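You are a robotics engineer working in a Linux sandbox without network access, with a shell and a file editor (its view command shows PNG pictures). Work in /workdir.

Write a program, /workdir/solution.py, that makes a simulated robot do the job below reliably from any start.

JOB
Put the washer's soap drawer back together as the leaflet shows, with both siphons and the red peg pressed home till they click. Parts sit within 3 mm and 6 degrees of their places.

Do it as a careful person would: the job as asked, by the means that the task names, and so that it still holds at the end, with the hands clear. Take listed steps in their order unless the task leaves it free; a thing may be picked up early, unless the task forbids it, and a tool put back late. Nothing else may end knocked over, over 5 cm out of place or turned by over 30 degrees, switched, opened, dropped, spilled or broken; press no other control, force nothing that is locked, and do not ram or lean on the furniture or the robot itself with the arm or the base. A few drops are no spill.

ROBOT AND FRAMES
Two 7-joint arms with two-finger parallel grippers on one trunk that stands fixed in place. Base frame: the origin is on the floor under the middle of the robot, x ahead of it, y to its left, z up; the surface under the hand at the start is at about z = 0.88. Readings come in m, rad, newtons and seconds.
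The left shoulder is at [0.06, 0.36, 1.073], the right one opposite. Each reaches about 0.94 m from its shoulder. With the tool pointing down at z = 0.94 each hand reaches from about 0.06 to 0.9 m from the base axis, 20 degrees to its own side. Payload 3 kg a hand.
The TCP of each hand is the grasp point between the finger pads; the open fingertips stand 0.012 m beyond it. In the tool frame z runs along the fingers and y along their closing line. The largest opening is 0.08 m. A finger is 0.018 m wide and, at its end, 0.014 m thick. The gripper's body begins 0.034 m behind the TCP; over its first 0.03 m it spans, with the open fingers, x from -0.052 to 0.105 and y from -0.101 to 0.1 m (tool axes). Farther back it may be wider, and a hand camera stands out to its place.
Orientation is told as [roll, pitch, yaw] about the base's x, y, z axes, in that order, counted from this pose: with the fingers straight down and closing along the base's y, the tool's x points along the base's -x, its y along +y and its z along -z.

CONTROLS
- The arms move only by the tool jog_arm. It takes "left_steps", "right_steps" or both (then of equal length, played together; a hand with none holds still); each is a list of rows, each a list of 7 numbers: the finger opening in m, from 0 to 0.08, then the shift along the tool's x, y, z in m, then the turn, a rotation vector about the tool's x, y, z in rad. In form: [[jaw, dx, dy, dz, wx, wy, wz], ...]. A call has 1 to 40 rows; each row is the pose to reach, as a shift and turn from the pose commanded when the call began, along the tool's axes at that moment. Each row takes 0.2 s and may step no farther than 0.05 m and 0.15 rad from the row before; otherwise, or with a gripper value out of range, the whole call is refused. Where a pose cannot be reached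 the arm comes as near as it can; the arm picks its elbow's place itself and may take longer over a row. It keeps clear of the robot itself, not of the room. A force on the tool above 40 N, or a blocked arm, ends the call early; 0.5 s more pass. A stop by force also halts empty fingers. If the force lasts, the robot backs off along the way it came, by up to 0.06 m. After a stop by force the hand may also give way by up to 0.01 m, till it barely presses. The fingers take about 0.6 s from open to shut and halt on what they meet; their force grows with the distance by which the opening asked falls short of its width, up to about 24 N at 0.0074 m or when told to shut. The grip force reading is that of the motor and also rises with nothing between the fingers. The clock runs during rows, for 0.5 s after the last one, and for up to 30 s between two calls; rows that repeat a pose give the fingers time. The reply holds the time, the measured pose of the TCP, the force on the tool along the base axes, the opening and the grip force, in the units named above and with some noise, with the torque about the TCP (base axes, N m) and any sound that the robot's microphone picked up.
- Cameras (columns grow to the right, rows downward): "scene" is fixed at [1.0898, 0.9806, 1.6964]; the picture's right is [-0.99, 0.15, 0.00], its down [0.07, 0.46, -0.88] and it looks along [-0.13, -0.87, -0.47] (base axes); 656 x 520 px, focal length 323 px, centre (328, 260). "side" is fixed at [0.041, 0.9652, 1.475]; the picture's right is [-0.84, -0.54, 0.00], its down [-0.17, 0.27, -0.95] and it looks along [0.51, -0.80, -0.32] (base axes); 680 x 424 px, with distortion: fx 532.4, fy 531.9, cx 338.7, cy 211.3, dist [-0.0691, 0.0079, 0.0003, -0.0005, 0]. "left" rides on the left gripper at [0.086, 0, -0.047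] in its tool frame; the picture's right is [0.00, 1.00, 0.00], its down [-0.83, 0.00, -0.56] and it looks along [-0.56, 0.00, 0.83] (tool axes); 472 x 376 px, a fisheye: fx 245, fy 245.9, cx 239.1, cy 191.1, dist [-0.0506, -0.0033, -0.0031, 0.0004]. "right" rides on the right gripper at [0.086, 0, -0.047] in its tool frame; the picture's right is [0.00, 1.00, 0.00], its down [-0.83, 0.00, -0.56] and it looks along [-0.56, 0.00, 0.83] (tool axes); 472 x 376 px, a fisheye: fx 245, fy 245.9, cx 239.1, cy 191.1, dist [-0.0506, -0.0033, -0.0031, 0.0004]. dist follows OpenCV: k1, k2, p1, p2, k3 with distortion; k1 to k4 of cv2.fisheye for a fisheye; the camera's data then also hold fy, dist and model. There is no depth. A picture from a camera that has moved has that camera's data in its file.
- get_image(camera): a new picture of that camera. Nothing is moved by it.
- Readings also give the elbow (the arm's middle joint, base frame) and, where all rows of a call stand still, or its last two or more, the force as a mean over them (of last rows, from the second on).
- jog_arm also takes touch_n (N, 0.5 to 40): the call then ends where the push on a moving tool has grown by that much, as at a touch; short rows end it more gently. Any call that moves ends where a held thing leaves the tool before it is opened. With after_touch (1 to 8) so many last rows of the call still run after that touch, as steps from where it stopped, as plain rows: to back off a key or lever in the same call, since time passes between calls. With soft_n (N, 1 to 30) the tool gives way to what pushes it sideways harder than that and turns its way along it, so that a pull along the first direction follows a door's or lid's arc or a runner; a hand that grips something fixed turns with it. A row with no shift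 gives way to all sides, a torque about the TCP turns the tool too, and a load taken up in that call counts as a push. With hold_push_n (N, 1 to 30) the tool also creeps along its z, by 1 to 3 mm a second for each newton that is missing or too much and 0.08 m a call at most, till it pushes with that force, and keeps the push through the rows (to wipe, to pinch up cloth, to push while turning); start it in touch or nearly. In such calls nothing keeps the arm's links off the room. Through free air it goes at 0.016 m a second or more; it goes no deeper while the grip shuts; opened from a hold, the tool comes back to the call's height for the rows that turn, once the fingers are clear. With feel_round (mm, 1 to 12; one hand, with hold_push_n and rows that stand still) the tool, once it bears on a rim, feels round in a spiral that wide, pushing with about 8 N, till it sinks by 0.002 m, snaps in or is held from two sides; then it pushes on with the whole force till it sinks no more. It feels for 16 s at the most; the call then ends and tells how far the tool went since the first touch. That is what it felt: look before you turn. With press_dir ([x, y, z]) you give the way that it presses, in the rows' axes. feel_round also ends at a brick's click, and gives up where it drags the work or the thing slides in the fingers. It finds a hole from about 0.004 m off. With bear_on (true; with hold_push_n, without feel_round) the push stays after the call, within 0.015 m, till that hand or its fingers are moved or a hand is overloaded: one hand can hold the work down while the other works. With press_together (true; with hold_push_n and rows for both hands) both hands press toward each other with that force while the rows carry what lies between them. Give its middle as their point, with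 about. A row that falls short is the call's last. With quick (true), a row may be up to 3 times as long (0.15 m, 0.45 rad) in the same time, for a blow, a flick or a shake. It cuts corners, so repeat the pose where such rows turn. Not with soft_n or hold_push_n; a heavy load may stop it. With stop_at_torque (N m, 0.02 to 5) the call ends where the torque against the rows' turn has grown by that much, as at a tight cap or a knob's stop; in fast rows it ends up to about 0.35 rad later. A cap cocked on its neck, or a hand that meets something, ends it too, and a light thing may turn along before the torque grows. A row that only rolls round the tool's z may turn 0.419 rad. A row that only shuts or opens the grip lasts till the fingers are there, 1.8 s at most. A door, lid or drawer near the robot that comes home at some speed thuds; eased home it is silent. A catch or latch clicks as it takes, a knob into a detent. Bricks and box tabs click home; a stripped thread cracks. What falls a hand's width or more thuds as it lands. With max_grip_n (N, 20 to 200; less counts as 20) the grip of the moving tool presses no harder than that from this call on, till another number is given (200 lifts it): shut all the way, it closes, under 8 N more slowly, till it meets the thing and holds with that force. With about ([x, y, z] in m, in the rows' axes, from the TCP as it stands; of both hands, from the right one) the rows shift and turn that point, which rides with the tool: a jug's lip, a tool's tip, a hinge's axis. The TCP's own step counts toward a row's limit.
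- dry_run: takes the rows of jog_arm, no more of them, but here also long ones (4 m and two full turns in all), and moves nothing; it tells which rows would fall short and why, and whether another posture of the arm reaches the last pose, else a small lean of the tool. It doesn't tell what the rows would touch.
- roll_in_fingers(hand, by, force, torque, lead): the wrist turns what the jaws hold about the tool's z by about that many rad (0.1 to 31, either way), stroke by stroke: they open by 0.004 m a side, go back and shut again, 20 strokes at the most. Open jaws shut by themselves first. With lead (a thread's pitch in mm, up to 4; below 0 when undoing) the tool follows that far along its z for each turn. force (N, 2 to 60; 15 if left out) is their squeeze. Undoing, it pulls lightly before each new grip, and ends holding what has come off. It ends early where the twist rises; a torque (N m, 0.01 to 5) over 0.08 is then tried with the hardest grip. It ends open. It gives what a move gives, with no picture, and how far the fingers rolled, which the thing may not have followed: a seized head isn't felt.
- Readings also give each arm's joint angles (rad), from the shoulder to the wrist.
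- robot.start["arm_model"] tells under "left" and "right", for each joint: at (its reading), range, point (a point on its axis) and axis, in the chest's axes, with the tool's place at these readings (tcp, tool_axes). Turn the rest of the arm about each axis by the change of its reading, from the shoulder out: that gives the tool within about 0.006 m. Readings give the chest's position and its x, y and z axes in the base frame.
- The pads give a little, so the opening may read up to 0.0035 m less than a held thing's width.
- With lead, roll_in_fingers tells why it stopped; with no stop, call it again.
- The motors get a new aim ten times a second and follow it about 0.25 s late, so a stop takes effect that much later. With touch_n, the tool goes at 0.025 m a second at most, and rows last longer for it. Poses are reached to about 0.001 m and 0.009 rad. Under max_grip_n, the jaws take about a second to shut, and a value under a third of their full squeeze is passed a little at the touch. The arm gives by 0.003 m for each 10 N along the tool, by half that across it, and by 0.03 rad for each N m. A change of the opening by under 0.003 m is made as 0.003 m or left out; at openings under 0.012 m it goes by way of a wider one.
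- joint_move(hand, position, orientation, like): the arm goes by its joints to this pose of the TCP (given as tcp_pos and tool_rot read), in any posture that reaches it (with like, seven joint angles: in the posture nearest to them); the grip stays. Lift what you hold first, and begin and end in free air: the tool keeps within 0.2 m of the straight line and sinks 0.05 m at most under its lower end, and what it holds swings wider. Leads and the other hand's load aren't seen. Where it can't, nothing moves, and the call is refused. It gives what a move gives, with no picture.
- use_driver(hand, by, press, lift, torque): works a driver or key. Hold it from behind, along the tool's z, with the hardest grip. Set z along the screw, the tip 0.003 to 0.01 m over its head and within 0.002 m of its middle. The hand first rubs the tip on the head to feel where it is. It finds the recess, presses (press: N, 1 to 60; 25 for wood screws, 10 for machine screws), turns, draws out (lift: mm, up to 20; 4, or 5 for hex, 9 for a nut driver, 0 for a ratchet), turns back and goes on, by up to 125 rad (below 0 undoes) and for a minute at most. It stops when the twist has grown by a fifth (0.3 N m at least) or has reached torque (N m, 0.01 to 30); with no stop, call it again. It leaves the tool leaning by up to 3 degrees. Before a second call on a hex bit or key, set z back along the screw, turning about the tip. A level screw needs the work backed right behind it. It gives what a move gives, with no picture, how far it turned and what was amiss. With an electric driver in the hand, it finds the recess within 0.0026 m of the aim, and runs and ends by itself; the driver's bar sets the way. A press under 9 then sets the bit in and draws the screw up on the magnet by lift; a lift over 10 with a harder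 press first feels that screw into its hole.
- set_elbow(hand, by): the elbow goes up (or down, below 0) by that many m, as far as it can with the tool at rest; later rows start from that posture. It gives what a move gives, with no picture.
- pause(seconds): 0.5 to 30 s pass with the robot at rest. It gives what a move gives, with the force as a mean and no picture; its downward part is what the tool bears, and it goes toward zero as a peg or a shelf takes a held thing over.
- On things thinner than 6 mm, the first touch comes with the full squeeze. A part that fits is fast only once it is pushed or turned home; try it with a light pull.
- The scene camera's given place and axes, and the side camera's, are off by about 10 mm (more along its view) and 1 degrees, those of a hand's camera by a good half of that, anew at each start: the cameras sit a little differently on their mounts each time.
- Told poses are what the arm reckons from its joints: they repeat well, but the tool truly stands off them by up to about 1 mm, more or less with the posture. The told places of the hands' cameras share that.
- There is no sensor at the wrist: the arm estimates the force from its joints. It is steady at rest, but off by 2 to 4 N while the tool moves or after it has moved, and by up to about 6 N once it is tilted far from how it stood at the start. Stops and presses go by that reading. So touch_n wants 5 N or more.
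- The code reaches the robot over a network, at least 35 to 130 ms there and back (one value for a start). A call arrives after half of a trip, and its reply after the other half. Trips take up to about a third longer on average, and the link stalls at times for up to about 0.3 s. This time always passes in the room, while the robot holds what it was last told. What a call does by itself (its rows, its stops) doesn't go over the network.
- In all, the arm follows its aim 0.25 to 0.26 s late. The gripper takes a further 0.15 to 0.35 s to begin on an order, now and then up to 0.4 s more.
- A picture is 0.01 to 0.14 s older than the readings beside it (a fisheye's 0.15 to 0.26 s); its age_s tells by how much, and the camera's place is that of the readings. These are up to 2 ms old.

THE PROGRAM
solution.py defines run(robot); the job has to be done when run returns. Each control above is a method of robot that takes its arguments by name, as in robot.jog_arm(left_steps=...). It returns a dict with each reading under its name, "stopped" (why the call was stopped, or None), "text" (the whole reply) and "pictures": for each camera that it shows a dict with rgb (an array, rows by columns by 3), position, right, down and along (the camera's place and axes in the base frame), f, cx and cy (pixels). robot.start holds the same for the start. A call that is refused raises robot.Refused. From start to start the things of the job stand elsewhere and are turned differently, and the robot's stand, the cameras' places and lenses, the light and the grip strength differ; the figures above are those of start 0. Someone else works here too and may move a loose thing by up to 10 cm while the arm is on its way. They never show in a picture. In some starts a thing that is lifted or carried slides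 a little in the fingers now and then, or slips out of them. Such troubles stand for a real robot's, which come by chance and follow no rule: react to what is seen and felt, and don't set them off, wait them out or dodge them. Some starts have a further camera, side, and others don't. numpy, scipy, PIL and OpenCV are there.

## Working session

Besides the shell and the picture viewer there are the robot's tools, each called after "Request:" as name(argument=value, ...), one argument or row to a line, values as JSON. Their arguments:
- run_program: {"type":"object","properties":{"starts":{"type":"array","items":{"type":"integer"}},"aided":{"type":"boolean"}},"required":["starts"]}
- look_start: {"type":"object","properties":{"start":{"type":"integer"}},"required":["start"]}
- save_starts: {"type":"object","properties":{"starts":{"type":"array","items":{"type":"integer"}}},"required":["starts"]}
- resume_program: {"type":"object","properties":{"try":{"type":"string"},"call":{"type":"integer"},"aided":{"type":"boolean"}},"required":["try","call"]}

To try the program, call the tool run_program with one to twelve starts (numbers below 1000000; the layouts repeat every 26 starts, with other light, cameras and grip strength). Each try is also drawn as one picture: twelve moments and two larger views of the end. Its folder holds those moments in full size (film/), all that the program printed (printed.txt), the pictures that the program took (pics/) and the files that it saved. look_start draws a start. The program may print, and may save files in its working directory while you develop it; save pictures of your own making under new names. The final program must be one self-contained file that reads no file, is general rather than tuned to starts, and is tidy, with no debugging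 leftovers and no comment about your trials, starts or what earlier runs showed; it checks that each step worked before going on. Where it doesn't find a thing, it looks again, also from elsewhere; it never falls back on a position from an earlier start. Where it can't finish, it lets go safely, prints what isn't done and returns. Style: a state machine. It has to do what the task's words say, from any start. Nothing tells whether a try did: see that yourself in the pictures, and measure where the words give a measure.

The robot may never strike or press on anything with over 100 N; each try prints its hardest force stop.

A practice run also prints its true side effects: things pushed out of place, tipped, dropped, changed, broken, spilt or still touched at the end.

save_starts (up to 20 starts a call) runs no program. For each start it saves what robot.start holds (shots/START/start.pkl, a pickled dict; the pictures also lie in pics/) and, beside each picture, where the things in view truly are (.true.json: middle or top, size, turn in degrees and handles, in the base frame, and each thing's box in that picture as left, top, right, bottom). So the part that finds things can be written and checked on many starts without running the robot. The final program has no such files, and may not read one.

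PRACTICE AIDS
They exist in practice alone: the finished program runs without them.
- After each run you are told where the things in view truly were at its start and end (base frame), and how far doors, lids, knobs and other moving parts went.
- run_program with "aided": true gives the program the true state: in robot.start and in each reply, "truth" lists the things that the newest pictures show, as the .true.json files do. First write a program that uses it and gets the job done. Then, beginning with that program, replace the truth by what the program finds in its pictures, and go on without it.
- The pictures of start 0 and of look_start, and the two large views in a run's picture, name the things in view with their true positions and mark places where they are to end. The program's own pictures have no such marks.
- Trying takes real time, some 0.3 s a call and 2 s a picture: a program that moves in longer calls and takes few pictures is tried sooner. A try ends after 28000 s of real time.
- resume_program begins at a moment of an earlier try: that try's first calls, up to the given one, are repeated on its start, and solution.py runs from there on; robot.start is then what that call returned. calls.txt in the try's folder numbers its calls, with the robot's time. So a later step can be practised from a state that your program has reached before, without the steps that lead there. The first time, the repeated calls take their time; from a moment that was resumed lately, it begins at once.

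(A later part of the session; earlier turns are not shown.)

```bash
cd /workdir && cat src/h_plan.py
```

```text
# ---------------------------------------------------------------------------
# Planning: grasps, passes from hand to hand, and places to look from
# ---------------------------------------------------------------------------

APPROACH, LIFT, ABOVE_HOVER, SPARE = 55 * MM, 60 * MM, 35 * MM, 4 * MM
PASS_COST, FETCH_COST = 2.0, 8.0
Stance = namedtuple("Stance", "cost hand tool joints grasp spare")


def least_gap(boxes, lines, fixed, need):
    """The least gap of the boxes along lines of poses (n, steps, 4, 4); it stops looking where that is under `need`."""
    gaps = np.full(len(lines), 0.012)
    frames = np.broadcast_to(boxes.frames, (len(lines),) + boxes.frames.shape[-3:])
    for k in range(lines.shape[1]):
        some = gaps >= need
        gaps[some] = np.minimum(gaps[some], Boxes(frames[some], boxes.halves).at(lines[some, k]).gap(fixed, 0.012))
    return gaps


def crowding(gaps, need):
    return np.where(gaps >= need, np.maximum(1 - gaps / (6 * MM), 0), np.inf)


def lean(tools):
    return 1 + tools[..., 2, 2]


class Planner:
    def __init__(self, rig, scene):
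        self.rig, self.scene = rig, scene
        self.rng = np.random.default_rng(0)
        self.parked = {hand: Boxes.join([]) for hand in HANDS}
        self.partners = {}

    def postures(self, hand, lines, fixed):
        """For lines of poses, the best posture to begin each in, and its cost (inf where there is none)."""
        if not len(lines):
            return np.zeros((0, 7)), np.zeros(0)
        arm, count = self.rig.arms[hand], int(np.clip(1500 // len(lines), 4, 30))
        starts, ok = arm.postures_for(lines[:, 0], count)
        costs = np.full(ok.shape, np.inf)
        if ok.any():
            path, through = arm.follow(lines[np.nonzero(ok)[0]], starts[ok])
            gaps = np.full(len(path), -1.0)
            gaps[through] = Space(arm, None, fixed).limb_gap(path[through][:, [0, len(lines[0]) // 2, -1]]).min(1, initial=1)
            costs[ok] = 0.25 * arm.strain(path).max(1) + crowding(gaps / 3, MM / 3)
        best = (costs + 0.02 * size(starts - self.rig.joints(hand))).argmin(1)
        return starts[np.arange(len(lines)), best], costs[np.arange(len(lines)), best]

    def stances(self, hand, lines, costs, fixed, grasps=None, spares=None, most=900):
        """The cheapest lines that the arm can follow, as stances with their index."""
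        some = np.argsort(costs)[:min(most, np.isfinite(costs).sum())]
        joints, effort = self.postures(hand, lines[some], fixed)
        found = [(Stance(costs[k] + e, hand, lines[k, 0], q, grasps and grasps[k], None if spares is None else spares[k]), k)
                 for k, q, e in zip(some, joints, effort) if np.isfinite(e)]
        return sorted(found, key=lambda pair: pair[0].cost)

    def _round_about(self, part, hand):
        return Boxes.join([self.scene.things(part), self.parked[OTHER[hand]]])

    @staticmethod
    def spun(kind, grasps):
        """Each grasp in each of the part's like turns, and which grasp each of these came from."""
        spin, index = np.divmod(np.arange(len(kind.spins) * len(grasps.costs)), len(grasps.costs))
        return Grasps(kind.spins[spin] @ grasps.tools[index], grasps.widths[index], grasps.costs[index]), index

    def picks(self, part):
        """Ways to take a resting part, with the index of their grasp."""
        grasps, index = self.spun(part.kind, part.kind.grasps)
        keep = lean(part.pose @ grasps.tools) < 1.02
        grasps, index, things = grasps[keep], index[keep], self.scene.things(part)
        tools = part.pose @ grasps.tools
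        lines = np.stack([backed(tools, back) for back in (APPROACH, 30 * MM, 12 * MM, 0)]
                         + [raised(tools, up) for up in (20 * MM, 40 * MM, LIFT)], 1)
        costs, spares = np.full(len(tools), np.inf), np.zeros(len(tools))
        for spare, extra in ((2.5 * MM, 1.0), (4.5 * MM, 0.4), (8 * MM, 0.0)):
            some = np.nonzero(np.isfinite(costs) | (extra == 1.0))[0]
            gaps = least_gap(grasps[some].hands(spare), lines[some][:, [3, 2, 1, 0, 4, 5, 6]], things, 0.7 * MM)
            trial = crowding(gaps, 0.7 * MM) + extra
            better = some[trial < costs[some]]
            costs[better], spares[better] = trial[trial < costs[some]], spare
        costs += grasps.costs + 0.8 * lean(tools)
        found = [(stance, index[k]) for hand in HANDS
                 for stance, k in self.stances(hand, lines[:, [0, 1, 3, 5, 6]], costs, self._round_about(part, hand), grasps, spares)]
        return sorted(found, key=lambda pair: pair[0].cost)

    def placings(self, part, grasps, hands):
        """Ways to bring a part to its seat with these grasps, with the index of their grasp."""
        grasps, index = self.spun(part.kind, grasps)
        tools = self.scene.goal(part) @ grasps.tools
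        keep = (lean(tools) < 0.6) & (grasps.costs < UNSURE)
        grasps, index, tools = grasps[keep], index[keep], tools[keep]
        heights = np.linspace(part.hover + ABOVE_HOVER, part.release, 6)
        lines = np.stack([raised(tools, up) for up in heights] + [backed(raised(tools, part.release), back)
                                                                  for back in (15 * MM, 30 * MM, APPROACH)], 1)
        gaps = least_gap(grasps.hands(SPARE), lines[:, [5, 4, 6, 3, 7, 2, 8, 1, 0]], self.scene.things(part), 0.7 * MM)
        costs = crowding(gaps, 0.7 * MM) + grasps.costs + 2.5 * lean(tools)
        return [(stance, index[k]) for hand in hands
                for stance, k in self.stances(hand, lines[:, [0, 2, 4, 5, 8]], costs, self._round_about(part, hand), grasps)]

    def pairings(self, kind, held, grasps):
        """The cost of each of these grasps (as spun) for a second hand, while the first one holds the part."""
        fixed = Boxes.join([held.hands(SPARE).at(backed(held.tools, back)) for back in (0, 20 * MM)] + [held.hands(0).at(held.tools)])
        costs = np.full(len(grasps.costs), np.inf)
        facing = grasps.tools[:, :3, 2] @ held.tools[:3, 2]
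        bodies = [Boxes.join([PALM, LENS])]
        some = np.nonzero((facing < 0.75) & (grasps.costs < UNSURE))[0]
        lines = np.stack([backed(grasps.tools[some], back) for back in (0, 15 * MM, 35 * MM)], 1)
        wide = least_gap(bodies[0].grown(8 * MM), lines[:, :1], fixed, 0)
        some, lines, wide = some[wide >= 0], lines[wide >= 0], wide[wide >= 0]
        gaps = least_gap(grasps[some].hands(6 * MM), lines, fixed, 2 * MM)
        costs[some] = crowding(gaps, 2 * MM) + 0.5 * crowding(wide / 2, 0) + 0.6 * np.maximum(facing[some] + 0.3, 0)
        return costs

    def onward(self, part, passes):
        """For each hand, what it costs to get from each grasp to the seat with at most so many passes."""
        kind = part.kind
        tables = {hand: np.full(len(kind.grasps.costs), np.inf) for hand in HANDS}
        for stance, k in self.placings(part, kind.grasps, HANDS):
            tables[stance.hand][k] = min(tables[stance.hand][k], stance.cost)
        yield tables
        grasps = self.spun(kind, kind.grasps)[0]
        for _ in range(passes):
            before, tables = tables, {hand: table.copy() for hand, table in tables.items()}
            for hand in HANDS:
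                table = before[OTHER[hand]].copy()
                for _ in range(6):
                    k = table.argmin()
                    if np.isinf(table[k]):
                        break
                    if (kind, k) not in self.partners:
                        self.partners[kind, k] = self.pairings(kind, kind.grasps[k], grasps).reshape(len(kind.spins), -1).min(0)
                    through = before[OTHER[hand]][k] + PASS_COST + self.partners[kind, k] + kind.grasps.costs
                    tables[hand] = np.minimum(tables[hand], through)
                    alike = size(difference(kind.grasps.tools[k], kind.grasps.tools) * (40, 40, 40, 1, 1, 1))
                    table += 1.5 * np.exp(-alike ** 2)
                    table[k] = np.inf
            yield tables

    def pick_plans(self, part):
        """Ways to take the part, the best first. Those that lead no farther than to a free place cost FETCH_COST more."""
        picks, plans = self.picks(part), []
        for passes, tables in enumerate(self.onward(part, 2) if picks else []):
            plans = sorted((stance._replace(cost=stance.cost + min(tables[stance.hand][k], FETCH_COST)) for stance, k in picks),
                           key=lambda plan: plan.cost)
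            if plans[0].cost < picks[0][0].cost + (passes + 1) * PASS_COST + 1:
                break
        return plans

    def place_plans(self, part):
        held = Grasps(part.grasp.tools[None], np.array([part.grasp.widths]), np.zeros(1))
        return [stance for stance, _ in self.placings(part, held, [part.holder])]

    def pass_plans(self, part):
        """Pairs of stances, the giver's and the taker's, for passing the part to the other hand."""
        taker = OTHER[part.holder]
        grasps, index = self.spun(part.kind, part.kind.grasps)
        pairing = self.pairings(part.kind, part.grasp, grasps)
        for tables in self.onward(part, 1):
            costs = pairing + tables[taker][index]
            for _ in range(6):
                k = costs.argmin()
                if np.isinf(costs[k]):
                    break
                yield from self._meetings(part, grasps[k])[:2]
                costs += 0.7 * np.exp(-size(difference(grasps.tools[k], grasps.tools)[:, 3:]) ** 2)
                costs[k] = np.inf

    def _meetings(self, part, grasp):
        giver, taker, things = part.holder, OTHER[part.holder], self.scene.things(part)
        count = 6000
        places = self.rng.uniform((0.36, -0.25, TABLE_TOP + 0.06), (0.68, 0.25, TABLE_TOP + 0.38), (count, 3))
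        poses = pose(places, Rotation.random(count, random_state=self.rng).as_matrix())
        tools = {giver: poses @ part.grasp.tools, taker: poses @ grasp.tools}
        across = (tools["right"][:, 1, 2] - tools["left"][:, 1, 2])
        costs = 5 * (places[:, 2] - TABLE_TOP) + 6 * np.maximum(0.12 - BODY.solid.at(self.scene.drawer).distance(
            places * (1, 1, 0) + BOARD_TOP * EZ).min(1), 0) + 0.3 * (lean(tools[giver]) + lean(tools[taker])) - 0.5 * across
        costs[(across < 0.3) | (np.maximum(lean(tools[giver]), lean(tools[taker])) > 1.35)] = np.inf
        lines = {giver: np.stack([tools[giver], backed(tools[giver], APPROACH)], 1),
                 taker: np.stack([backed(tools[taker], APPROACH), tools[taker]], 1)}
        for hand in HANDS:
            some = np.isfinite(costs)
            costs[some] += crowding(least_gap(hand_boxes(0.05).grown(6 * MM), lines[hand][some], things, 6 * MM), 6 * MM)
        takers = {k: stance for stance, k in self.stances(taker, lines[taker], costs, things, most=400)}
        costs = np.array([takers[k].cost if k in takers else np.inf for k in range(count)])
        pairs = []
        for stance, k in self.stances(giver, lines[giver], costs, things)[:20]:
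            giving, taking = [self.rig.arms[s.hand].boxes(s.joints) for s in (stance, takers[k])]
            if giving.gap(taking, 0.06) > 0.04:
                pairs.append((stance, takers[k]._replace(grasp=grasp, spare=6 * MM)))
        return pairs

    def press_plans(self, part):
        """Stances from which the shut fingertips come down on top of a part that stands in its seat."""
        top = self.scene.goal(part) @ pose(part.shape.points[:, 2].max() * EZ)
        leans = pose(axes=turn(np.array([0, 0.25, -0.25])[:, None] * EY) @ TOOL_DOWN)
        tools = backed((top @ spins(24)[:, None] @ leans).reshape(-1, 4, 4), 12 * MM)
        lines = np.stack([raised(tools, up) for up in (APPROACH, 30 * MM, 12 * MM, 0)], 1)
        costs = crowding(least_gap(hand_boxes(0), lines, self.scene.things(part), MM), MM) + 20 * lean(tools)
        return sorted((stance._replace(cost=stance.cost + 0.1 * size(stance.joints - self.rig.joints(hand))) for hand in HANDS
                       for stance, _ in self.stances(hand, lines, costs, self._round_about(part, hand))), key=lambda stance: stance.cost)

    def put_down_plans(self, part):
        """Stances over free places on the table; from there the hand goes straight down."""
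        hand, count, things = part.holder, 1500, self.scene.things(part)
        axes = turn(self.rng.normal(size=(count, 3)) * (0.3, 0.3, 0)) @ turn(self.rng.uniform(-3.2, 3.2, (count, 1)) * EZ) @ TOOL_DOWN
        tools = pose(self.rng.uniform((0.36, -0.35, 0), (0.85, 0.35, 0), (count, 3)), axes)
        tools[:, 2, 3] = TABLE_TOP + 2 * MM - self.scene.hand(hand).at(tools).corners()[..., 2].min(1)
        fall = apply(tools @ inverse(part.grasp.tools), part.shape.points)[..., 2].min(1) - TABLE_TOP
        upright = Boxes(*[array[things.corners().reshape(-1, 8, 3)[..., 2].max(1) > TABLE_TOP + 4 * MM]
                          for array in (things.frames, things.halves)])
        room = upright.distance(tools[:, :3, 3]).min(1)
        lines = np.stack([raised(tools, LIFT), raised(tools, 30 * MM), tools], 1)
        costs = (crowding(least_gap(self.scene.hand(hand), lines, upright, 8 * MM), 8 * MM) + 60 * fall + lean(tools)
                 + 25 * np.maximum(0.11 - room, 0) + 2 * size(tools[:, :2, 3] - (0.5, 0)))
        return [stance for stance, _ in self.stances(hand, lines, costs, self._round_about(part, hand), most=100)]

    def watch_plans(self, part):
        """Stances from which the free hand's camera sees the part over its seat, across the view of the holding hand's."""
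        holder, scene, rig = part.holder, self.scene, self.rig
        tool, limb = rig.tool(holder), scene.limb(holder)
        drop = part.release - part.hover - ABOVE_HOVER
        fixed = Boxes.join([scene.things(), scene.hand(holder).grown(10 * MM).at(backed(raised(tool, drop), APPROACH))]
                           + [limb.grown(12 * MM).at(pose(share * drop * EZ)) for share in (-0.3, 0.4, 1)])
        points = apply(raised(scene.held_pose(part), -ABOVE_HOVER / 2), part.shape.filling[:20])
        own = unit((spot(tool, CAMERA[:3, 3]) - points.mean(0)) * (1, 1, 0))
        return self.viewpoints(OTHER[holder], points, 0.17, lambda ways, _: -2.5 * np.abs(ways @ own) - 2 * np.abs(ways[:, 2] - 0.5),
                               fixed=fixed)

    def viewpoints(self, hand, points, distance, merit, without=None, fixed=None):
        """Stances from which the camera sees the points from about that far; merit rates directions and tool poses."""
        count, aim, rng = 2500, points.mean(0), self.rng
        fixed = fixed or Boxes.join([self.scene.things(), self.scene.unknown, self.scene.limb(OTHER[hand])])
        screens = Boxes.join([self.scene.things(without), hand_boxes(self.rig.opening(OTHER[hand])).at(self.rig.tool(OTHER[hand]))])
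        axes = turn(rng.normal(size=(count, 3)) * (0.45, 0.45, 0)) @ turn(rng.uniform(-3.2, 3.2, (count, 1)) * EZ) @ TOOL_DOWN
        rays = unit(rng.uniform((-0.45, -0.5, 1), (0.45, 0.1, 1), (count, 3)))
        ranges = distance * rng.uniform(0.85, 1.6, count)
        tools = pose(aim - (axes @ apply(CAMERA, rays * ranges[:, None])[..., None])[..., 0], axes)
        eyes = spot(tools, CAMERA[:3, 3])
        costs = 2 * np.abs(ranges / distance - 1) + 0.5 * lean(tools) + size(rays - (0, -0.2, 1)) - merit(unit(eyes - aim), tools)
        costs += crowding(least_gap(self.scene.hand(hand).grown(4 * MM), tools[:, None], fixed, 9 * MM), 9 * MM)
        some = np.argsort(costs)[:min(500, np.isfinite(costs).sum())]
        toward = (eyes[some, None] - points).reshape(-1, 3)
        hidden = screens.depth(np.tile(points, (len(some), 1)), unit(toward)) < size(toward)
        return [stance for stance, _ in self.stances(hand, tools[some, None], costs[some] + 5 * hidden.reshape(
            len(some), len(points)).mean(1), fixed, most=120)]
```

```bash
cd /workdir && cat src/j_job.py; cat dev/tail.py dev/h_short.py dev/ov.py lg.sh at.sh
```

```text
# ---------------------------------------------------------------------------
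# The job, as a state machine: each state does one step, checks it, and returns the next state
# ---------------------------------------------------------------------------

def cloud(middle, halves):
    return middle + np.array(list(itertools.product((-1, 1), repeat=3))) * halves


class Job:
    MOST_SETBACKS = 9

    def __init__(self, robot):
        self.rig = Rig(robot)
        self.scene = Scene(self.rig)
        self.planner = Planner(self.rig, self.scene)
        self.mover = Mover(self.rig, self.scene, self.planner)
        self.calibration, self.part, self.helper = None, None, None
        self.setbacks, self.moves, self.checks = 0, 0, 0

    def run(self):
        state = self.find_drawer
        while state:
            try:
                state = state()
            except Setback as setback:
                print(f"{self.part.name if self.part else 'looking round'}: {setback}")
                self.setbacks += 1
                state = self.recover if self.setbacks < 40 else None
        self.finish()

    # Getting to know the bench

    def find_drawer(self):
        rig, scene, views = self.rig, self.scene, []
        for hand in HANDS:
            rig.slide(hand, raised(rig.tool(hand), 1.28 - rig.tool(hand)[2, 3]), 0.04)
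        shift = self.planner.rng.normal(size=3) * (0.05, 0.04, 0) * min(self.setbacks, 1)
        for hand in HANDS:
            self.mover.park(OTHER[hand])
            tool = pose(shift + (0.55, 0.2 * SIDE[hand], 1.26), TOOL_DOWN)
            found = self.planner.stances(hand, tool[None, None], np.zeros(1), scene.things())
            if self.mover.go([stance for stance, _ in found]):
                views.append(rig.picture(hand))
        fits = find_drawer(views) if views else []
        if not any(fit.support > 0.55 for fit in fits):
            raise Setback("the drawer is not to be seen")
        self.calibration = Calibration(max(fits, key=lambda fit: fit.support).pose)
        for view, fit in zip(views, fits):
            if fit.support > 0.5:
                self.calibration.add(view, fit)
        scene.views = views
        scene.place_drawer(self.calibration.drawer, sure=False)
        return self.calibrate

    def calibrate(self):
        rig, scene, calibration = self.rig, self.scene, self.calibration
        for hand in HANDS:
            self.mover.park(OTHER[hand])
            turns, misses = [], 0

            def merit(ways, tools):
                news = [size(turn_vector(tools[:, :3, :3] @ axes.T)) for axes in turns] + [np.full(len(tools), 1.1)]
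                return 2 * np.min(news, 0) + 2 * from_above(ways, 0.8)

            while len(turns) < 5 and misses < 4:
                rig.mount.update(calibration.mounts)
                view = fit = None
                if self.mover.go(self.planner.viewpoints(hand, apply(scene.drawer, cloud(0.05 * EZ, (0.1, 0.06, 0))), 0.22, merit)):
                    view = rig.picture(hand)
                    fit = fit_drawer(view, calibration.drawer, [5 * MM, 11 * MM, 18 * MM])
                if fit is None or fit.support < 0.6:
                    misses += 1
                    continue
                if fit_drawer(view, fit.pose @ ABOUT_TURN, []).support > fit.support + 0.02 and not scene.sure:
                    raise Setback("the drawer lies the other way round")
                calibration.add(view, fit)
                scene.place_drawer(calibration.drawer, sure=True)
                scene.views.append(view)
                turns.append(rig.tool(hand)[:3, :3])
            if len(turns) < 3:
                raise Setback(f"the {hand} camera does not show the drawer well")
        rig.mount.update(calibration.mounts)
        scene.settle_views()
        return self.survey

    def survey(self):
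        """Looks over the bench, and wider if something is still missing."""
        scene = self.scene
        near = [(-0.23, 0.03), (0.23, 0.03)] + [(0, 0.03)] * (not scene.views)
        for places in (near, [(0, -0.22), (0, 0.13), (-0.3, -0.2), (0.3, -0.2), (-0.35, 0.1), (0.35, 0.1)]):
            for x, y in places:
                self.mover.look_round(apply(scene.bench, cloud((x, y, 0.03), (0.08, 0.07, 0))), 0.23, 3 if places is near else 2)
            scene.search_all()
            if all(part.pose is not None for part in scene.parts if part is self.part or not self.part):
                break
        scene.unknown = None
        return self.choose

    # One part after the other

    def choose(self):
        waiting = [part for part in self.scene.parts if not part.done and part.setbacks < self.MOST_SETBACKS]
        self.part, self.moves = waiting[0] if waiting else None, 0
        return self.inspect if waiting else self.check_all

    def inspect(self):
        """Finds the part in close pictures from two sides."""
        part, scene = self.part, self.scene
        for _ in range(3):
            if part.pose is None:
                break
            before = part.pose
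            self.mover.look_round(apply(before, part.shape.filling[:12]), 0.12 + part.shape.radius, 2,
                                  (lambda ways: 2 * np.abs(ways @ before[:3, 2])) if part.kind.bored else None, part)
            scene.search(part)
            if part.pose is not None and apart(part.pose, before, part.kind)[0] < 0.04:
                in_guide = scene.proud(part, part.pose) < np.inf
                return self.verify if part.clicked or (in_guide and part.presses < 3) else self.pick
        part.setbacks += 1
        scene.views = []
        return self.survey

    def pick(self):
        part, rig = self.part, self.rig
        plans = self.planner.pick_plans(part)
        if not plans:
            part.setbacks += 3
            raise Setback("there is no room for a hand to take it")
        plans = [plan for plan in plans if plan.hand == plans[0].hand]
        hand = plans[0].hand
        self.mover.park(OTHER[hand])
        rig.grip(hand, max(plan.grasp.openings(plan.spare) for plan in plans[:3]))
        plan = self.mover.go(plans)
        if plan is None:
            raise Setback("no free way leads to it")
        self.close_on(plan)
        rig.slide(hand, raised(rig.tool(hand), 16 * MM), 3 * MM, touch_n=20)
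        rig.slide(hand, raised(rig.tool(hand), LIFT - 16 * MM), 8 * MM)
        return self.hold

    def close_on(self, plan):
        """From its stance, a hand closes in on the part, looking as it goes, and grips it."""
        part, rig, scene, hand, grasp = self.part, self.rig, self.scene, plan.hand, plan.grasp
        opening, axis = grasp.openings(plan.spare), part.pose[:3, 2]
        rig.grip(hand, opening)
        for back in (None, 18 * MM):
            if back:
                rig.slide(hand, backed(part.pose @ grasp.tools, back), 5 * MM, touch_n=TOUCH)
            if not scene.confirm(part, scene.look(hand)) or part.pose[:3, 2] @ axis < 0:
                raise Setback("it does not lie as it seemed to")
        goal = part.pose @ grasp.tools
        rig.slide(hand, backed(goal, 16 * MM), 2 * MM, touch_n=TOUCH)
        rig.line(hand, goal, 2 * MM, touch_n=TOUCH)
        if not rig.near(hand, goal, 3 * MM):
            raise Setback("the fingers met something on the way in")
        width = rig.grip(hand, 0)
        if not (12 * MM < width if grasp.costs >= UNSURE else abs(width + 0.8 * MM - grasp.widths) < 2.2 * MM + 0.03 * width):
            rig.grip(hand, opening)
            raise Setback(f"the fingers shut to {width / MM:.1f} mm instead of {grasp.widths / MM:.1f} mm")
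        scene.take(part, hand, grasp)

    def check_hold(self, *hands):
        """Looks at how the part sits in the fingers."""
        part = self.part
        if not self.scene.holds(part) or self.scene.measure_hold(part, [self.scene.look(hand) for hand in hands]) < 0.8:
            raise Setback("it is not in the fingers as it should be")

    def hold(self):
        """With the part in a hand: to its seat if this hold allows that, else to the other hand, else onto the table."""
        part = self.part
        self.moves += 1
        if part.grasp.costs >= UNSURE or self.moves > 5 or part.setbacks >= self.MOST_SETBACKS:
            return self.put_down
        self.check_hold(part.holder)
        self.mover.park(OTHER[part.holder])
        stance = self.mover.go(self.planner.place_plans(part))
        if stance is None:
            return self.hand_over
        part.grasp = Grasps(stance.grasp.tools, part.grasp.widths, part.grasp.costs)
        return self.insert

    def hand_over(self):
        part, rig, mover = self.part, self.rig, self.mover
        giver, taker = part.holder, OTHER[part.holder]
        for giving, taking in itertools.islice(self.planner.pass_plans(part), 8):
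            rig.grip(taker, taking.grasp.openings(taking.spare))
            if mover.go([giving]) and mover.go([taking]):
                break
        else:
            return self.put_down
        self.check_hold(giver)
        opening = part.grasp.openings(SPARE)
        self.close_on(taking)
        rig.grip(giver, opening)
        rig.slide(giver, backed(rig.tool(giver), APPROACH), 5 * MM)
        return self.hold

    def put_down(self):
        part, rig, scene = self.part, self.rig, self.scene
        hand = part.holder
        self.mover.park(OTHER[hand])
        if self.mover.go(self.planner.put_down_plans(part)) is None:
            raise Setback("there is no free place to put it down")
        start = rig.tool(hand)
        rig.slide(hand, raised(start, 20 * MM - LIFT), 5 * MM, touch_n=TOUCH)
        rig.line(hand, raised(start, -LIFT - 2 * MM), 1.2 * MM, touch_n=TOUCH)
        rig.grip(hand, rig.opening(hand) + 20 * MM)
        scene.let_go(part)
        rig.slide(hand, raised(rig.tool(hand), LIFT), 5 * MM)
        part.setbacks += 1
        return self.choose

    def over_seat(self, height):
        return raised(self.scene.goal(self.part), height) @ self.part.grasp.tools

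    def insert(self):
        part, rig, scene = self.part, self.rig, self.scene
        hand = part.holder
        self.helper = OTHER[hand] if self.mover.go(self.planner.watch_plans(part)) else None
        self.aim(part.hover + ABOVE_HOVER, np.inf)
        for attempt in range(5):
            rig.slide(hand, self.over_seat(part.hover), 5 * MM, touch_n=TOUCH)
            self.aim(part.hover, 1.5 * MM)
            if not rig.line(hand, self.over_seat(part.entry + 3 * MM), 2.5 * MM, 0.3 * MM, touch_n=TOUCH):
                rig.line(hand, self.over_seat(part.release), 1.5 * MM, 3 * MM, touch_n=TOUCH)
            if not scene.holds(part):
                raise Setback("it has slipped out of the fingers")
            if rig.near(hand, self.over_seat(part.release), 3 * MM):
                break
            rig.slide(hand, raised(rig.tool(hand), self.over_seat(part.hover)[2, 3] - rig.tool(hand)[2, 3]), 3 * MM)
        else:
            raise Setback("it does not go into its place")
        rig.grip(hand, part.grasp.openings(SPARE))
        scene.let_go(part)
        part.presses = 0
        rig.slide(hand, backed(rig.tool(hand), APPROACH), 4 * MM)
        return self.press if part.clicks else self.verify

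    def aim(self, height, within):
        """Brings the part right over its seat, by what both hands' cameras show."""
        part, rig = self.part, self.rig
        for _ in range(3):
            self.check_hold(*filter(None, (part.holder, self.helper)))
            near = rig.near(part.holder, self.over_seat(height), within)
            if within < np.inf:
                rig.slide(part.holder, self.over_seat(height), 2 * MM, 0.4 * MM)
            if near:
                break

    def press(self):
        """The shut fingertips push the part down its guide: firmly if it has to click, else lightly."""
        part, rig, scene = self.part, self.rig, self.scene
        part.presses += 1
        plans = self.planner.press_plans(part)
        hand = plans[0].hand if plans else HANDS[0]
        self.mover.park(OTHER[hand])
        rig.grip(hand, 0)
        stance = self.mover.go([plan for plan in plans if plan.hand == hand])
        if stance is None:
            raise Setback("no hand gets over it to press it")
        scene.look(hand)
        height = np.clip(scene.proud(part, part.pose), 0, part.entry)
        rig.line(hand, raised(stance.tool, height + 4 * MM - APPROACH), 3 * MM, 0.5 * MM, touch_n=TOUCH)
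        rig.sounds = ""
        rig.push(hand, -EZ, rig.tool(hand)[2, 3] - stance.tool[2, 3] + APPROACH + 5 * MM, 29 if part.clicks else 10)
        part.clicked = part.clicks and (part.clicked or "snap" in rig.sounds or "click" in rig.sounds)
        rig.slide(hand, stance.tool, 6 * MM)
        scene.views = []
        return self.verify

    def verify(self):
        part, scene = self.part, self.scene
        top = part.shape.points[np.argsort(part.shape.points[:, 2])[-12:]]
        self.mover.look_round(apply(scene.goal(part), top), 0.17, 2, None, part)
        if not scene.find_at_seat(part) and not part.clicked:
            raise Setback("it does not sit in its place")
        if part.clicked if part.clicks else scene.proud(part, part.pose) < 2.5 * MM:
            part.done, part.pose = True, scene.goal(part)
            return self.choose
        if part.presses < 3:
            return self.press
        raise Setback("it does not go home")

    def check_all(self):
        return None

    def recover(self):
        part, scene = self.part, self.scene
        if part and part.holder and not scene.holds(part):
            self.rig.grip(part.holder, 0.03)
            scene.lose(part)
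        for hand in sorted(HANDS, key=lambda hand: scene.load(hand) is not None):
            self.mover.withdraw(hand)
        if not scene.white:
            scene.bench = None
            return self.find_drawer
        if part is None:
            return self.survey
        part.setbacks += 1
        scene.views = []
        return self.hold if part.holder else self.choose

    def finish(self):
        for hand in HANDS:
            try:
                self.mover.withdraw(hand)
                self.mover.park(hand)
            except Setback as setback:
                print(setback)
        missing = [part.name for part in self.scene.parts if not part.done]
        print("Not done: " + ", ".join(missing) if missing else "The drawer is together.")


def run(robot):
    Job(robot).run()


# ======================= development logging (not in the final file) =======================
import pickle, time, traceback
np.set_printoptions(precision=1, suppress=True, linewidth=200)
class _L:
    f=None; calls=0; pics=[]; truth={}; job=None; t0=0; ev=[]; hist=[]
def _log(*a):
    print(f'[{_L.calls}]',*a,file=_L.f); _L.f.flush()
def _d(a,b):
    d=difference(a,b); return f'{d[:3]*1e3} {d[3:]/DEG}'
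def _note(r):
    t=r.get('truth')
    for x in (t if isinstance(t,list) else (t or {}).get('things',[])): 
        _L.truth.setdefault(x['name'],[]); _L.truth[x['name']]=[y for y in _L.truth[x['name']] if y['call']==_L.calls]+[dict(x,call=_L.calls)]
def _err(part):
    if part.pose is None: return 'none'
    ts=_L.truth.get('divider' if 'divider' in part.name else part.name)
    if not ts: return ''
    c=spot(part.pose,(part.shape.points.min(0)+part.shape.points.max(0))/2); t=min(ts,key=lambda t:size(c-t['centre']))
    return f"err {(c-t['centre'])*1e3} tilt {math.acos(np.clip(part.pose[2,2],-1,1))/DEG:.0f}/{t['tilt']}"+('' if t['call']==_L.calls else ' (old)')
def _wrap(cls,name,after=None,before=None):
    f=getattr(cls,name)
    def g(self,*a,**k):
        t=time.process_time(); b=before(self,*a,**k) if before else None; r=f(self,*a,**k)
        if after: after(self,r,b,time.process_time()-t,*a,**k)
        return r
    g.__name__=name; setattr(cls,name,g)
class _Robot:
    def __init__(s,r): s._r=r; s.start=r.start; s.Refused=r.Refused; _note(r.start)
    def __getattr__(s,n):
        f=getattr(s._r,n)
        def g(**k):
            _L.calls+=1
            try: r=f(**k)
            except s.Refused as e: _log('REFUSED',n,str(e)[:200]); raise
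            _note(r)
            extra={a:b for a,b in r.items() if not a.startswith(('left','right','chest')) and a not in('stopped','text','clock','pictures','truth')}
            if n=='jog_arm':
                h='left' if 'left_steps' in k else 'right'; rows=k[h+'_steps']
                _log('   jog',h[0],len(rows),np.array(rows[-1][:4])*1e3,{a:b for a,b in k.items() if 'steps' not in a} or '','F',np.array(r[h+'_contact_force']),'w%.1f g%.0f'%(r[h+'_gripper_width']*1e3,r[h+'_finger_force']),'z%.1f'%((r[h+'_tcp_pos'][2]-BOARD_TOP)*1e3),r['stopped'] or '',extra or '')
            elif n!='get_image' and (r['stopped'] or extra): _log('  ',n,r['stopped'],extra)
            elif n=='joint_move':
                e=np.abs(np.array(r[k['hand']+'_joint angles'])-k['like']).max()
                if e>.15: _log('   joint_move posture off %.2f'%e)
            return r
        return g
def _ev(kind,part,views):
    _L.ev.append(dict(call=_L.calls,kind=kind,name=part.name,pose=part.pose,views=[(v.call,v.hand,v.frame) for v in views]))
def _pic(self,v,b,t,hand): v.call=_L.calls; _L.pics.append([v.call,v.hand,v.frame,v.told,v.hides.frames.astype(np.float32),v.hides.halves.astype(np.float32)]); v.rec=_L.pics[-1]
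_wrap(Rig,'picture',_pic)
_wrap(Scene,'register',lambda s,r,b,t,v,d:v.rec.__setitem__(2,v.frame))
_wrap(Scene,'look',lambda s,v,b,t,h:_log('  look',h[0],'n%d s%.2f'%(v.drawer_fit.count,v.drawer_fit.support),'drift',_d(s.rig.told(h),s.rig.tool(h))))
_wrap(Scene,'search',lambda s,r,b,t,p:(_log('  search',p.name,'merit %.2f bore %.0f'%(r,p.bore),_err(p),'t%.0f'%t),_ev('search',p,s.views)))
_wrap(Scene,'confirm',lambda s,r,b,t,p,v:(_log('  confirm',r,_d(b,p.pose),'bore %.0f'%p.bore,_err(p)),_ev('confirm',p,[v])),lambda s,p,v:p.pose)
_wrap(Scene,'measure_hold',lambda s,r,b,t,p,v:(_log('  hold merit %.2f s%.2f'%(r,getattr(getattr(p,'last_fit',0),'support',0)),len(v),'shift',_d(np.eye(4),inverse(p.grasp.tools)@b),'bore %.0f'%p.bore,_err(p)),_ev('hold',p,v)),lambda s,p,v:p.grasp.tools)
_wrap(Scene,'find_at_seat',lambda s,r,b,t,p:(_log('  seated',r,_d(s.goal(p),p.pose),_err(p)),_ev('seated',p,s.views)))
def _st(x): return f'{x.hand[0]} c{x.cost:.1f} lean{math.acos(min(1,1-lean(x.tool)))/DEG:.0f}'+(f' w{x.grasp.widths*1e3:.0f} at{x.grasp.tools[:3,3]*1e3}' if x.grasp is not None else '')
for _n in ('pick_plans','place_plans','press_plans','put_down_plans','watch_plans'):
    _wrap(Planner,_n,lambda s,r,b,t,p,_n=_n:_log('  '+_n,len(r),_st(r[0]) if r else '','t%.0f'%t))
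_wrap(Mover,'go',lambda s,r,b,t,st,**k:(r is None or t>3 or r is not st[0]) and _log('  go',len(st),r and _st(r),'t%.0f'%t))
def _state(name):
    f=getattr(Job,name)
    def g(self):
        _log('STATE',name,self.part.name if self.part else '','clock %.0f cpu %.0f wall %.0f'%(self.rig.reply['clock'],time.process_time(),time.time()-_L.t0))
        _L.hist.append((_L.calls,name,self.part and self.part.name))
        S=self.scene; _L.snaps[_L.calls,name]=pickle.dumps(dict(parts=[(p.pose,p.bore,p.holder,p.grasp and (p.grasp.tools,p.grasp.widths,p.grasp.costs),p.clicked,p.done) for p in S.parts],part=self.part and S.parts.index(self.part),
            scene=(S.bench,S.drawer,S.leaflet,S.white),rig=(self.rig.order,self.rig.mount,self.rig.drift),reply={k:v for k,v in self.rig.reply.items() if k!='pictures'}))
        try: return f(self)
        except Setback as e: _log('SETBACK',e); raise
    g.__name__=name; setattr(Job,name,g)
_L.snaps={}
for _n in STATES: _state(_n)
def run(robot):
    _L.f=open('log.txt','w'); _L.t0=time.time(); job=_L.job=Job(_Robot(robot))
    try: HOOK(job)
    except Exception: traceback.print_exc(limit=-3); _log(traceback.format_exc())
    v=_L.pics[0] if _L.pics else None
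    pickle.dump(dict(ev=_L.ev,snaps=_L.snaps,hist=_L.hist,start={k:v for k,v in robot.start.items() if k!='pictures'},pics=_L.pics),open('log.pkl','wb'))
    print('calls',_L.calls,'pics',len(_L.pics),'clock %.0f cpu %.0f wall %.0f'%(job.rig.reply['clock'],time.process_time(),time.time()-_L.t0))
def HOOK(job):
    job.MOST_SETBACKS=4; job.run()
"""ov.py run call[,call...] [r]: overlays of the events that end at these calls"""
exec(open('/workdir/dev/data.py').read())
def runlog(run): return pickle.load(open(f'/workdir/runs/{run}/log.pkl','rb'))
def runview(run,L,call):
    c,h,frame,told,hf,hh=[p for p in L['pics'] if p[0]==call][0]
    fs=sorted(glob.glob(f'/workdir/runs/{run}/pics/*.png'),key=lambda f:int(f.split('/')[-1].split('_')[0])); f=fs[len(fs)-len(L['pics'])+[p[0] for p in L['pics']].index(call)]
    j=json.load(open(f[:-3]+'json')); j['rgb']=cv2.imread(f)[:,:,::-1]
    v=View(j,h); v.frame=frame; v.hides=Boxes(hf,hh); v.call=call; return v
def restore(run,L,call):
    k=max((k for k in L['snaps'] if k[0]<=call),key=lambda k:k[0]); k=[x for x in L['snaps'] if x[0]==k[0]][-1]; s=pickle.loads(L['snaps'][k])
    job=Job(FakeRobot(L['start'])); S=job.scene; S.bench,S.drawer,S.leaflet,S.white=s['scene']; job.rig.order,job.rig.mount,job.rig.drift=s['rig']; job.rig.reply=s['reply']
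    for p,x in zip(S.parts,s['parts']):
        p.pose,p.bore,p.holder,g,p.clicked,p.done=x; p.grasp=g and Grasps(*g)
    job.part=None if s['part'] is None else S.parts[s['part']]; return job
PARTS={p.name:p for p in leaflet_steps()}
def overlay(v,shape,T,r=None,out=300):
    c=spot(T,shape.middle); r=r or max(25,1.5*v.focal[0]*shape.radius/size(v.eye-c)); im=crop(v,v.rgb,c,r,out); u0=v.pixels(c)
    e=Edges(v,shape,T,1.5)
    for p in v.pixels(apply(T,e.points)): cv2.circle(im,tuple(np.round(((p-u0)*out/2/r+out/2)*8).astype(int)),7,(0,255,0),-1,cv2.LINE_AA,3)
    return im
if __name__=='__main__':
    run=sys.argv[1]; L=runlog(run); ims=[];names=[]
    for call in sys.argv[2].split(','):
        if call[0]=='p':
            v=runview(run,L,int(call[1:])); ims.append(cv2.resize(v.rgb[:,48:424],(300,300))); names.append(call); continue
        for e in L['ev']:
            if e['call']==int(call) and e['pose'] is not None:
                for c,h,fr in e['views'][-3:]:
                    ims.append(overlay(runview(run,L,c),PARTS[e['name']].shape,e['pose'],float(sys.argv[3]) if sys.argv[3:] else None)); names.append(f"{c}{h[0]} {e['kind']}")
    sheet(ims,'a.png',min(5,len(ims)),names)
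#!/bin/bash
# lg.sh run from to : condensed log
awk -v a=$2 -v b=$3 '{n=substr($1,2)+0} n>=a&&n<=b' runs/$1/log.txt | sed -E 's/\{"(left|right) joints allow[^]]*\](, )?//; s/ +/ /g; s/\[ /[/g; s/ \]/]/g; s/\{.touch_n.: ([0-9]+)\}/T\1/; s/the commanded pose.*//; s/ clock.*//; s/-0\. /0 /g; s/\. / /g; s/\.\]/]/g; s/ \}$//; s/stopped in row ([0-9]+) \((left|right) hand\): the force on the tool changed by as much as was asked/TOUCH@\1/; s/\{.stops so far[^}]*\}//' | grep -vE "${4:-^$}" | cut -c1-170
#!/bin/bash
# at.sh run pattern nth before after [exclude]
c=$(grep -E "$2" runs/$1/log.txt | sed -n ${3}p | sed -E 's/^\[([0-9]+)\].*/\1/'); ./lg.sh $1 $((c-$4)) $((c+$5)) "${6:-look|joint_move None}"
```

View /workdir/start0/pics/000_side.png

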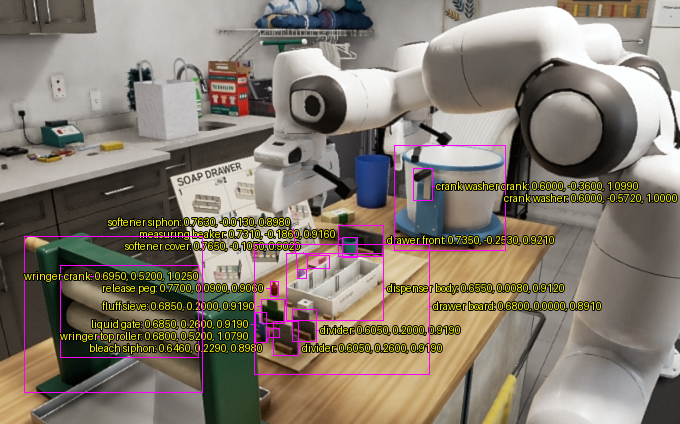

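```bash
cd /workdir && ls runs runs/012_start19 v; cat dev/data.py dev/t_plan.py dev/par.sh ed.py; ls shots | tr '\n' ' '; cat shots/0/pics/000_left.true.json | head -c 2500
```

```text
runs:
002_start1
004_start0
005_start0
006_start0
007_start0
008_start0
009_start1
009_start21
010_start10
010_start15
010_start16
010_start19
010_start21
010_start22
010_start25
010_start3
010_start4
010_start5
010_start8
010_start9
011_start22
011_start5
012_start0
012_start10
012_start19
012_start22
012_start25
012_start5

runs/012_start19:
calls.txt
film
film.png
log.pkl
log.txt
pics
printed.txt
solution.py

v:
a.png
b.png
c.png
import pickle,time,json,glob,sys,os
for f in sorted(glob.glob('/workdir/src/*.py')): exec(compile(open(f).read(),f,'exec'))
np.set_printoptions(precision=2,suppress=True,linewidth=170)
RUNS=sorted(glob.glob('/workdir/runs/0[01][09]_start*/data.pkl'))
def load(f):
    d=pickle.load(open(f,'rb')); d['n']=int(f.split('start')[1].split('/')[0]); return d
def sheet(ims,out,cols,names=None):
    ims=[np.ascontiguousarray(i) for i in ims]
    for i,n in zip(ims,names or []): cv2.putText(i,str(n),(3,14),0,.5,(255,255,0),1,cv2.LINE_AA)
    while len(ims)%cols: ims.append(ims[0]*0)
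    cv2.imwrite('/workdir/v/'+out,np.vstack([np.hstack(ims[k:k+cols]) for k in range(0,len(ims),cols)])[:,:,::-1])
def wire(im,proj,B,col,sc=1,off=(0,0)):
    for c in B.corners().reshape(-1,8,3):
        for i,j in[(0,1),(2,3),(4,5),(6,7),(0,2),(1,3),(4,6),(5,7),(0,4),(1,5),(2,6),(3,7)]:
            u=proj(c[i]+np.linspace(0,1,8)[:,None]*(c[j]-c[i]))-off; cv2.polylines(im,[np.round(((u+.5)*sc-.5)*8).astype(np.int32)],False,col,1,cv2.LINE_AA,3)
def mkview(e):
    v=View(e['pic'],e['hand']); h=e['hand']; o=OTHER[h]
    v.hides=Boxes.join([Boxes.join([fingers(e['jaw'][h]),PALM]).at(e['tools'][h]),hand_boxes(e['jaw'][o]).at(e['tools'][o])]); v.tag=e['tag']; return v
CAL=pickle.load(open('/workdir/dev/cal.pkl','rb')) if os.path.exists('/workdir/dev/cal.pkl') else {}
def views(d):
    V=[mkview(e) for e in d['log']]
    for v,fr in zip(V,CAL[d['n']]['frames']): v.frame=fr
    return V
def drawfit(v,F,k=0,sc=2,crop=None):
    im=cv2.resize(v.rgb,None,fx=sc,fy=sc,interpolation=cv2.INTER_CUBIC); e=F.edges[k]; u=v.pixels(apply(F.pose,e.points)); ok=(np.abs(e.misses(F.pose))<.9)&(e.weight>.3)
    for p,o in zip(u,ok): cv2.circle(im,tuple(np.round(((p+.5)*sc-.5)*8).astype(int)),6,(0,255,0) if o else (255,0,0),-1,cv2.LINE_AA,3)
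    if crop and len(u):
        c=(u.mean(0)*sc).astype(int); im=np.pad(im,((crop,crop),(crop,crop),(0,0)))[c[1]+crop//2:c[1]+crop//2+crop,c[0]+crop//2:c[0]+crop//2+crop]
    return im
def setup(n):
    d=load([f for f in RUNS if f'start{n}/' in f][0]); V=views(d); TB=CAL[n]['drawer']; L=pickle.load(open(f'/workdir/dev/found{n}.pkl','rb'))['L']
    for h in HANDS:
        w=np.median([white_of(v,TB) for v in V if v.hand==h and v.tag in('cal','survey')],0)
        for v in V:
            if v.hand==h: v.set_backdrop(w,TB,Boxes.join([FURNITURE.at(TB),LEAFLET.at(L)]))
    return d,[v for v in V if v.tag!='leaflet'],TB
def crop(v,im,P,r=50,out=240):
    u=v.pixels(P); M=np.float32([[out/2/r,0,out/2-u[0]*out/2/r],[0,out/2/r,out/2-u[1]*out/2/r]]); return cv2.warpAffine(im,M,(out,out),flags=cv2.INTER_CUBIC)
def tintim(v,c): return np.repeat((v.tint(c)*255).astype(np.uint8)[...,None],3,2)
class FakeRobot:
    class Refused(Exception): pass
    def __init__(s,start): s.start=start
def offline(n):
    d=load([f for f in RUNS if f'start{n}/' in f][0]); fd=pickle.load(open(f'/workdir/dev/found{n}.pkl','rb'))
    rig=Rig(FakeRobot(d['start'])); S=Scene(rig); S.bench=S.drawer=CAL[n]['drawer']; S.leaflet=fd['L']
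    for p in S.parts: p.pose=settled(fd['poses'].get(p.name),p.kind,S.bench)
    for p,r in zip(S.parts[2:6],(0,1,2,3)): p.pose=S.bench@p.kind.racks[r]
    return rig,S,Planner(rig,S)
def topmap(S,sc=.6,extra=[]):
    im=np.full((int(520*sc),int(900*sc),3),255,np.uint8); B=inverse(S.bench)
    pr=lambda P:(apply(B,P)[:,:2]*1e3*(1,-1)+(450,290))*sc
    def dr(Bx,col):
        for c in Bx.corners().reshape(-1,8,3): cv2.polylines(im,[cv2.convexHull(np.round(pr(c)*8).astype(np.int32))],True,col,1,cv2.LINE_AA,3)
    dr(Boxes.join([BODY.solid,FITTINGS,Boxes.spanning([BOARD])]).at(S.bench),(170,170,170)); dr(S.furniture(),(200,160,120))
    C=dict(purple=(140,0,200),yellow=(210,180,0),grey=(80,80,80),green=(0,150,0),blue=(0,0,255),teal=(0,150,150),pink=(255,100,180),red=(255,0,0),black=(0,0,0))
    for p in S.parts:
        if p.pose is not None: dr(p.shape.solid.at(p.pose),C[p.kind.colour])
    for Bx,c in extra: dr(Bx,c)
    return im
exec(open('data.py').read())
for n in map(int,sys.argv[1:]):
    rig,S,PL=offline(n); o=[]; T0=time.time()
    for p in S.parts:
        t0=time.time(); plans=PL.pick_plans(p); s=p.kind.colour[:3]+' '
        if not plans: s+=f'NOPICK'
        else:
            b=plans[0]; s+=f'{b.hand[0]}{b.cost:.1f}/{math.acos(1-lean(b.tool))/DEG:.0f}'; p.holder,p.grasp=b.hand,b.grasp
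            for k in range(3*(b.grasp.costs<UNSURE)):
                pl=PL.place_plans(p)
                if pl: s+=f'>{math.acos(min(1,1-lean(pl[0].tool)))/DEG:.0f}'; break
                m=next(PL.pass_plans(p),None)
                if m is None: s+=' NOPASS'; break
                s+=f'~{m[0].tool[2,3]:.2f}'; p.holder,p.grasp=m[1].hand,m[1].grasp
            p.holder=None
        p.pose=S.goal(p); o.append(s+(f' t{time.time()-t0:.0f}' if time.time()-t0>8 else ''))
    print(n,' | '.join(o),f't{time.time()-T0:.0f}',flush=True)
export OMP_NUM_THREADS=1 OPENBLAS_NUM_THREADS=1; (python $1 1 10 15 16 19 21 22 > o1.txt 2>&1 & python $1 25 3 4 5 8 9 > o2.txt 2>&1; wait); cat o1.txt o2.txt | cut -c1-300
def edit(p,*pairs):
    p='/workdir/'+p; s=open(p).read()
    for a,b in zip(pairs[::2],pairs[1::2]):
        if isinstance(a,tuple):
            i=s.index(a[0]); j=s.index(a[1],i+1) if a[1] else len(s); s=s[:i]+b+s[j:]
        else:
            assert s.count(a)==1,(s.count(a),a); s=s.replace(a,b)
    open(p,'w').write(s)
0 1 10 11 12 13 14 15 16 17 18 19 2 20 21 22 23 24 25 26 27 3 4 5 52 6 7 8 9 {"time_s": 0.0, "things": [{"name": "divider", "centre": [0.605, 0.26, 0.919], "size": [0.004, 0.057, 0.06], "yaw": -90.0, "tilt": 0, "foot_top_z": [0.889, 0.949], "box": [246, 110, 251, 159]}, {"name": "divider", "centre": [0.605, 0.2, 0.919], "size": [0.004, 0.057, 0.06], "yaw": -90.0, "tilt": 0, "foot_top_z": [0.889, 0.949], "box": [197, 111, 209, 160]}, {"name": "liquid gate", "centre": [0.685, 0.26, 0.919], "size": [0.004, 0.057, 0.06], "yaw": -90.0, "tilt": 0, "foot_top_z": [0.889, 0.949], "box": [245, 162, 249, 208]}, {"name": "fluff sieve", "centre": [0.685, 0.2, 0.919], "size": [0.004, 0.057, 0.06], "yaw": -90.0, "tilt": 0, "foot_top_z": [0.889, 0.949], "box": [202, 162,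 210, 208]}, {"name": "softener cover", "centre": [0.765, -0.105, 0.902], "size": [0.06, 0.063, 0.027], "yaw": -90.0, "tilt": 0, "foot_top_z": [0.889, 0.916], "box": [60, 207, 87, 226]}, {"name": "measuring beaker", "centre": [0.731, -0.186, 0.916], "size": [0.042, 0.042, 0.055], "yaw": -109.0, "tilt": 0, "foot_top_z": [0.889, 0.944], "box": [27, 191, 51, 222]}, {"name": "drawer front", "centre": [0.735, -0.253, 0.921], "size": [0.027, 0.144, 0.064], "yaw": -90.0, "tilt": 0, "foot_top_z": [0.889, 0.953], "box": [6, 171, 44, 241]}, {"name": "softener siphon", "centre": [0.763, -0.013, 0.898], "size": [0.019, 0.019, 0.039], "yaw": -47.0, "tilt": 90, "foot_top_z": [0.889, 0.908], "box": [97, 209, 112, 224]}, {"name": "bleach siphon", "centre": [0.646, 0.229, 0.898], "size": [0.019, 0.019, 0.039], "yaw": 25.0, "tilt": 90, "foot_top_z": [0.889, 0.908], "box": [213, 143, 238, 172]}, {"name": "release peg", "centre": [0.77, 0.09, 0.906], "size": [0.018, 0.018, 0.035], "yaw": -90.0, "tilt": 180, "foot_top_z": [0.889, 0.924], "box": [144, 213, 158, 231]}, {"name": "crank washer crank", "centre": [0.6, -0.36, 1.099], "handles": [[0.6, -0.345, 1.11]], "moves": "turns", "axis": [0.0, 1.0, 0.0], "pivot": [0.6, -0.39, 1.04], "now": -0.0, "shut_open": [0.0, 360.0]}, {"name": "wringer top roller", "centre": [0.68, 0.52, 1.079], "moves": "turns", "axis": [1.0, 0.0, 0.0], "pivot": [0.68, 0.52, 1.079], "now": -0.0, "shut_open": [0.0, 360.0], "box": [379, 103, 492, 326]}, {"name": "wringer crank", "centre": [0.695, 0.52, 1.025], "handles": [[0.945, 0.52, 1.12]], "moves": "turns", "axis": [1.0, 0.0, 0.0], "pivot": [0.68, 0.52, 1.02], "now": 0.0, "shut_open": [0.0, 360.0], "box": [366, 89, 471, 304]}, {"name": "dispenser body", "centre": [0.655, 0.008, 0.912], "size": [0.258, 0.126, 0.046], "yaw":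 -90.0
```

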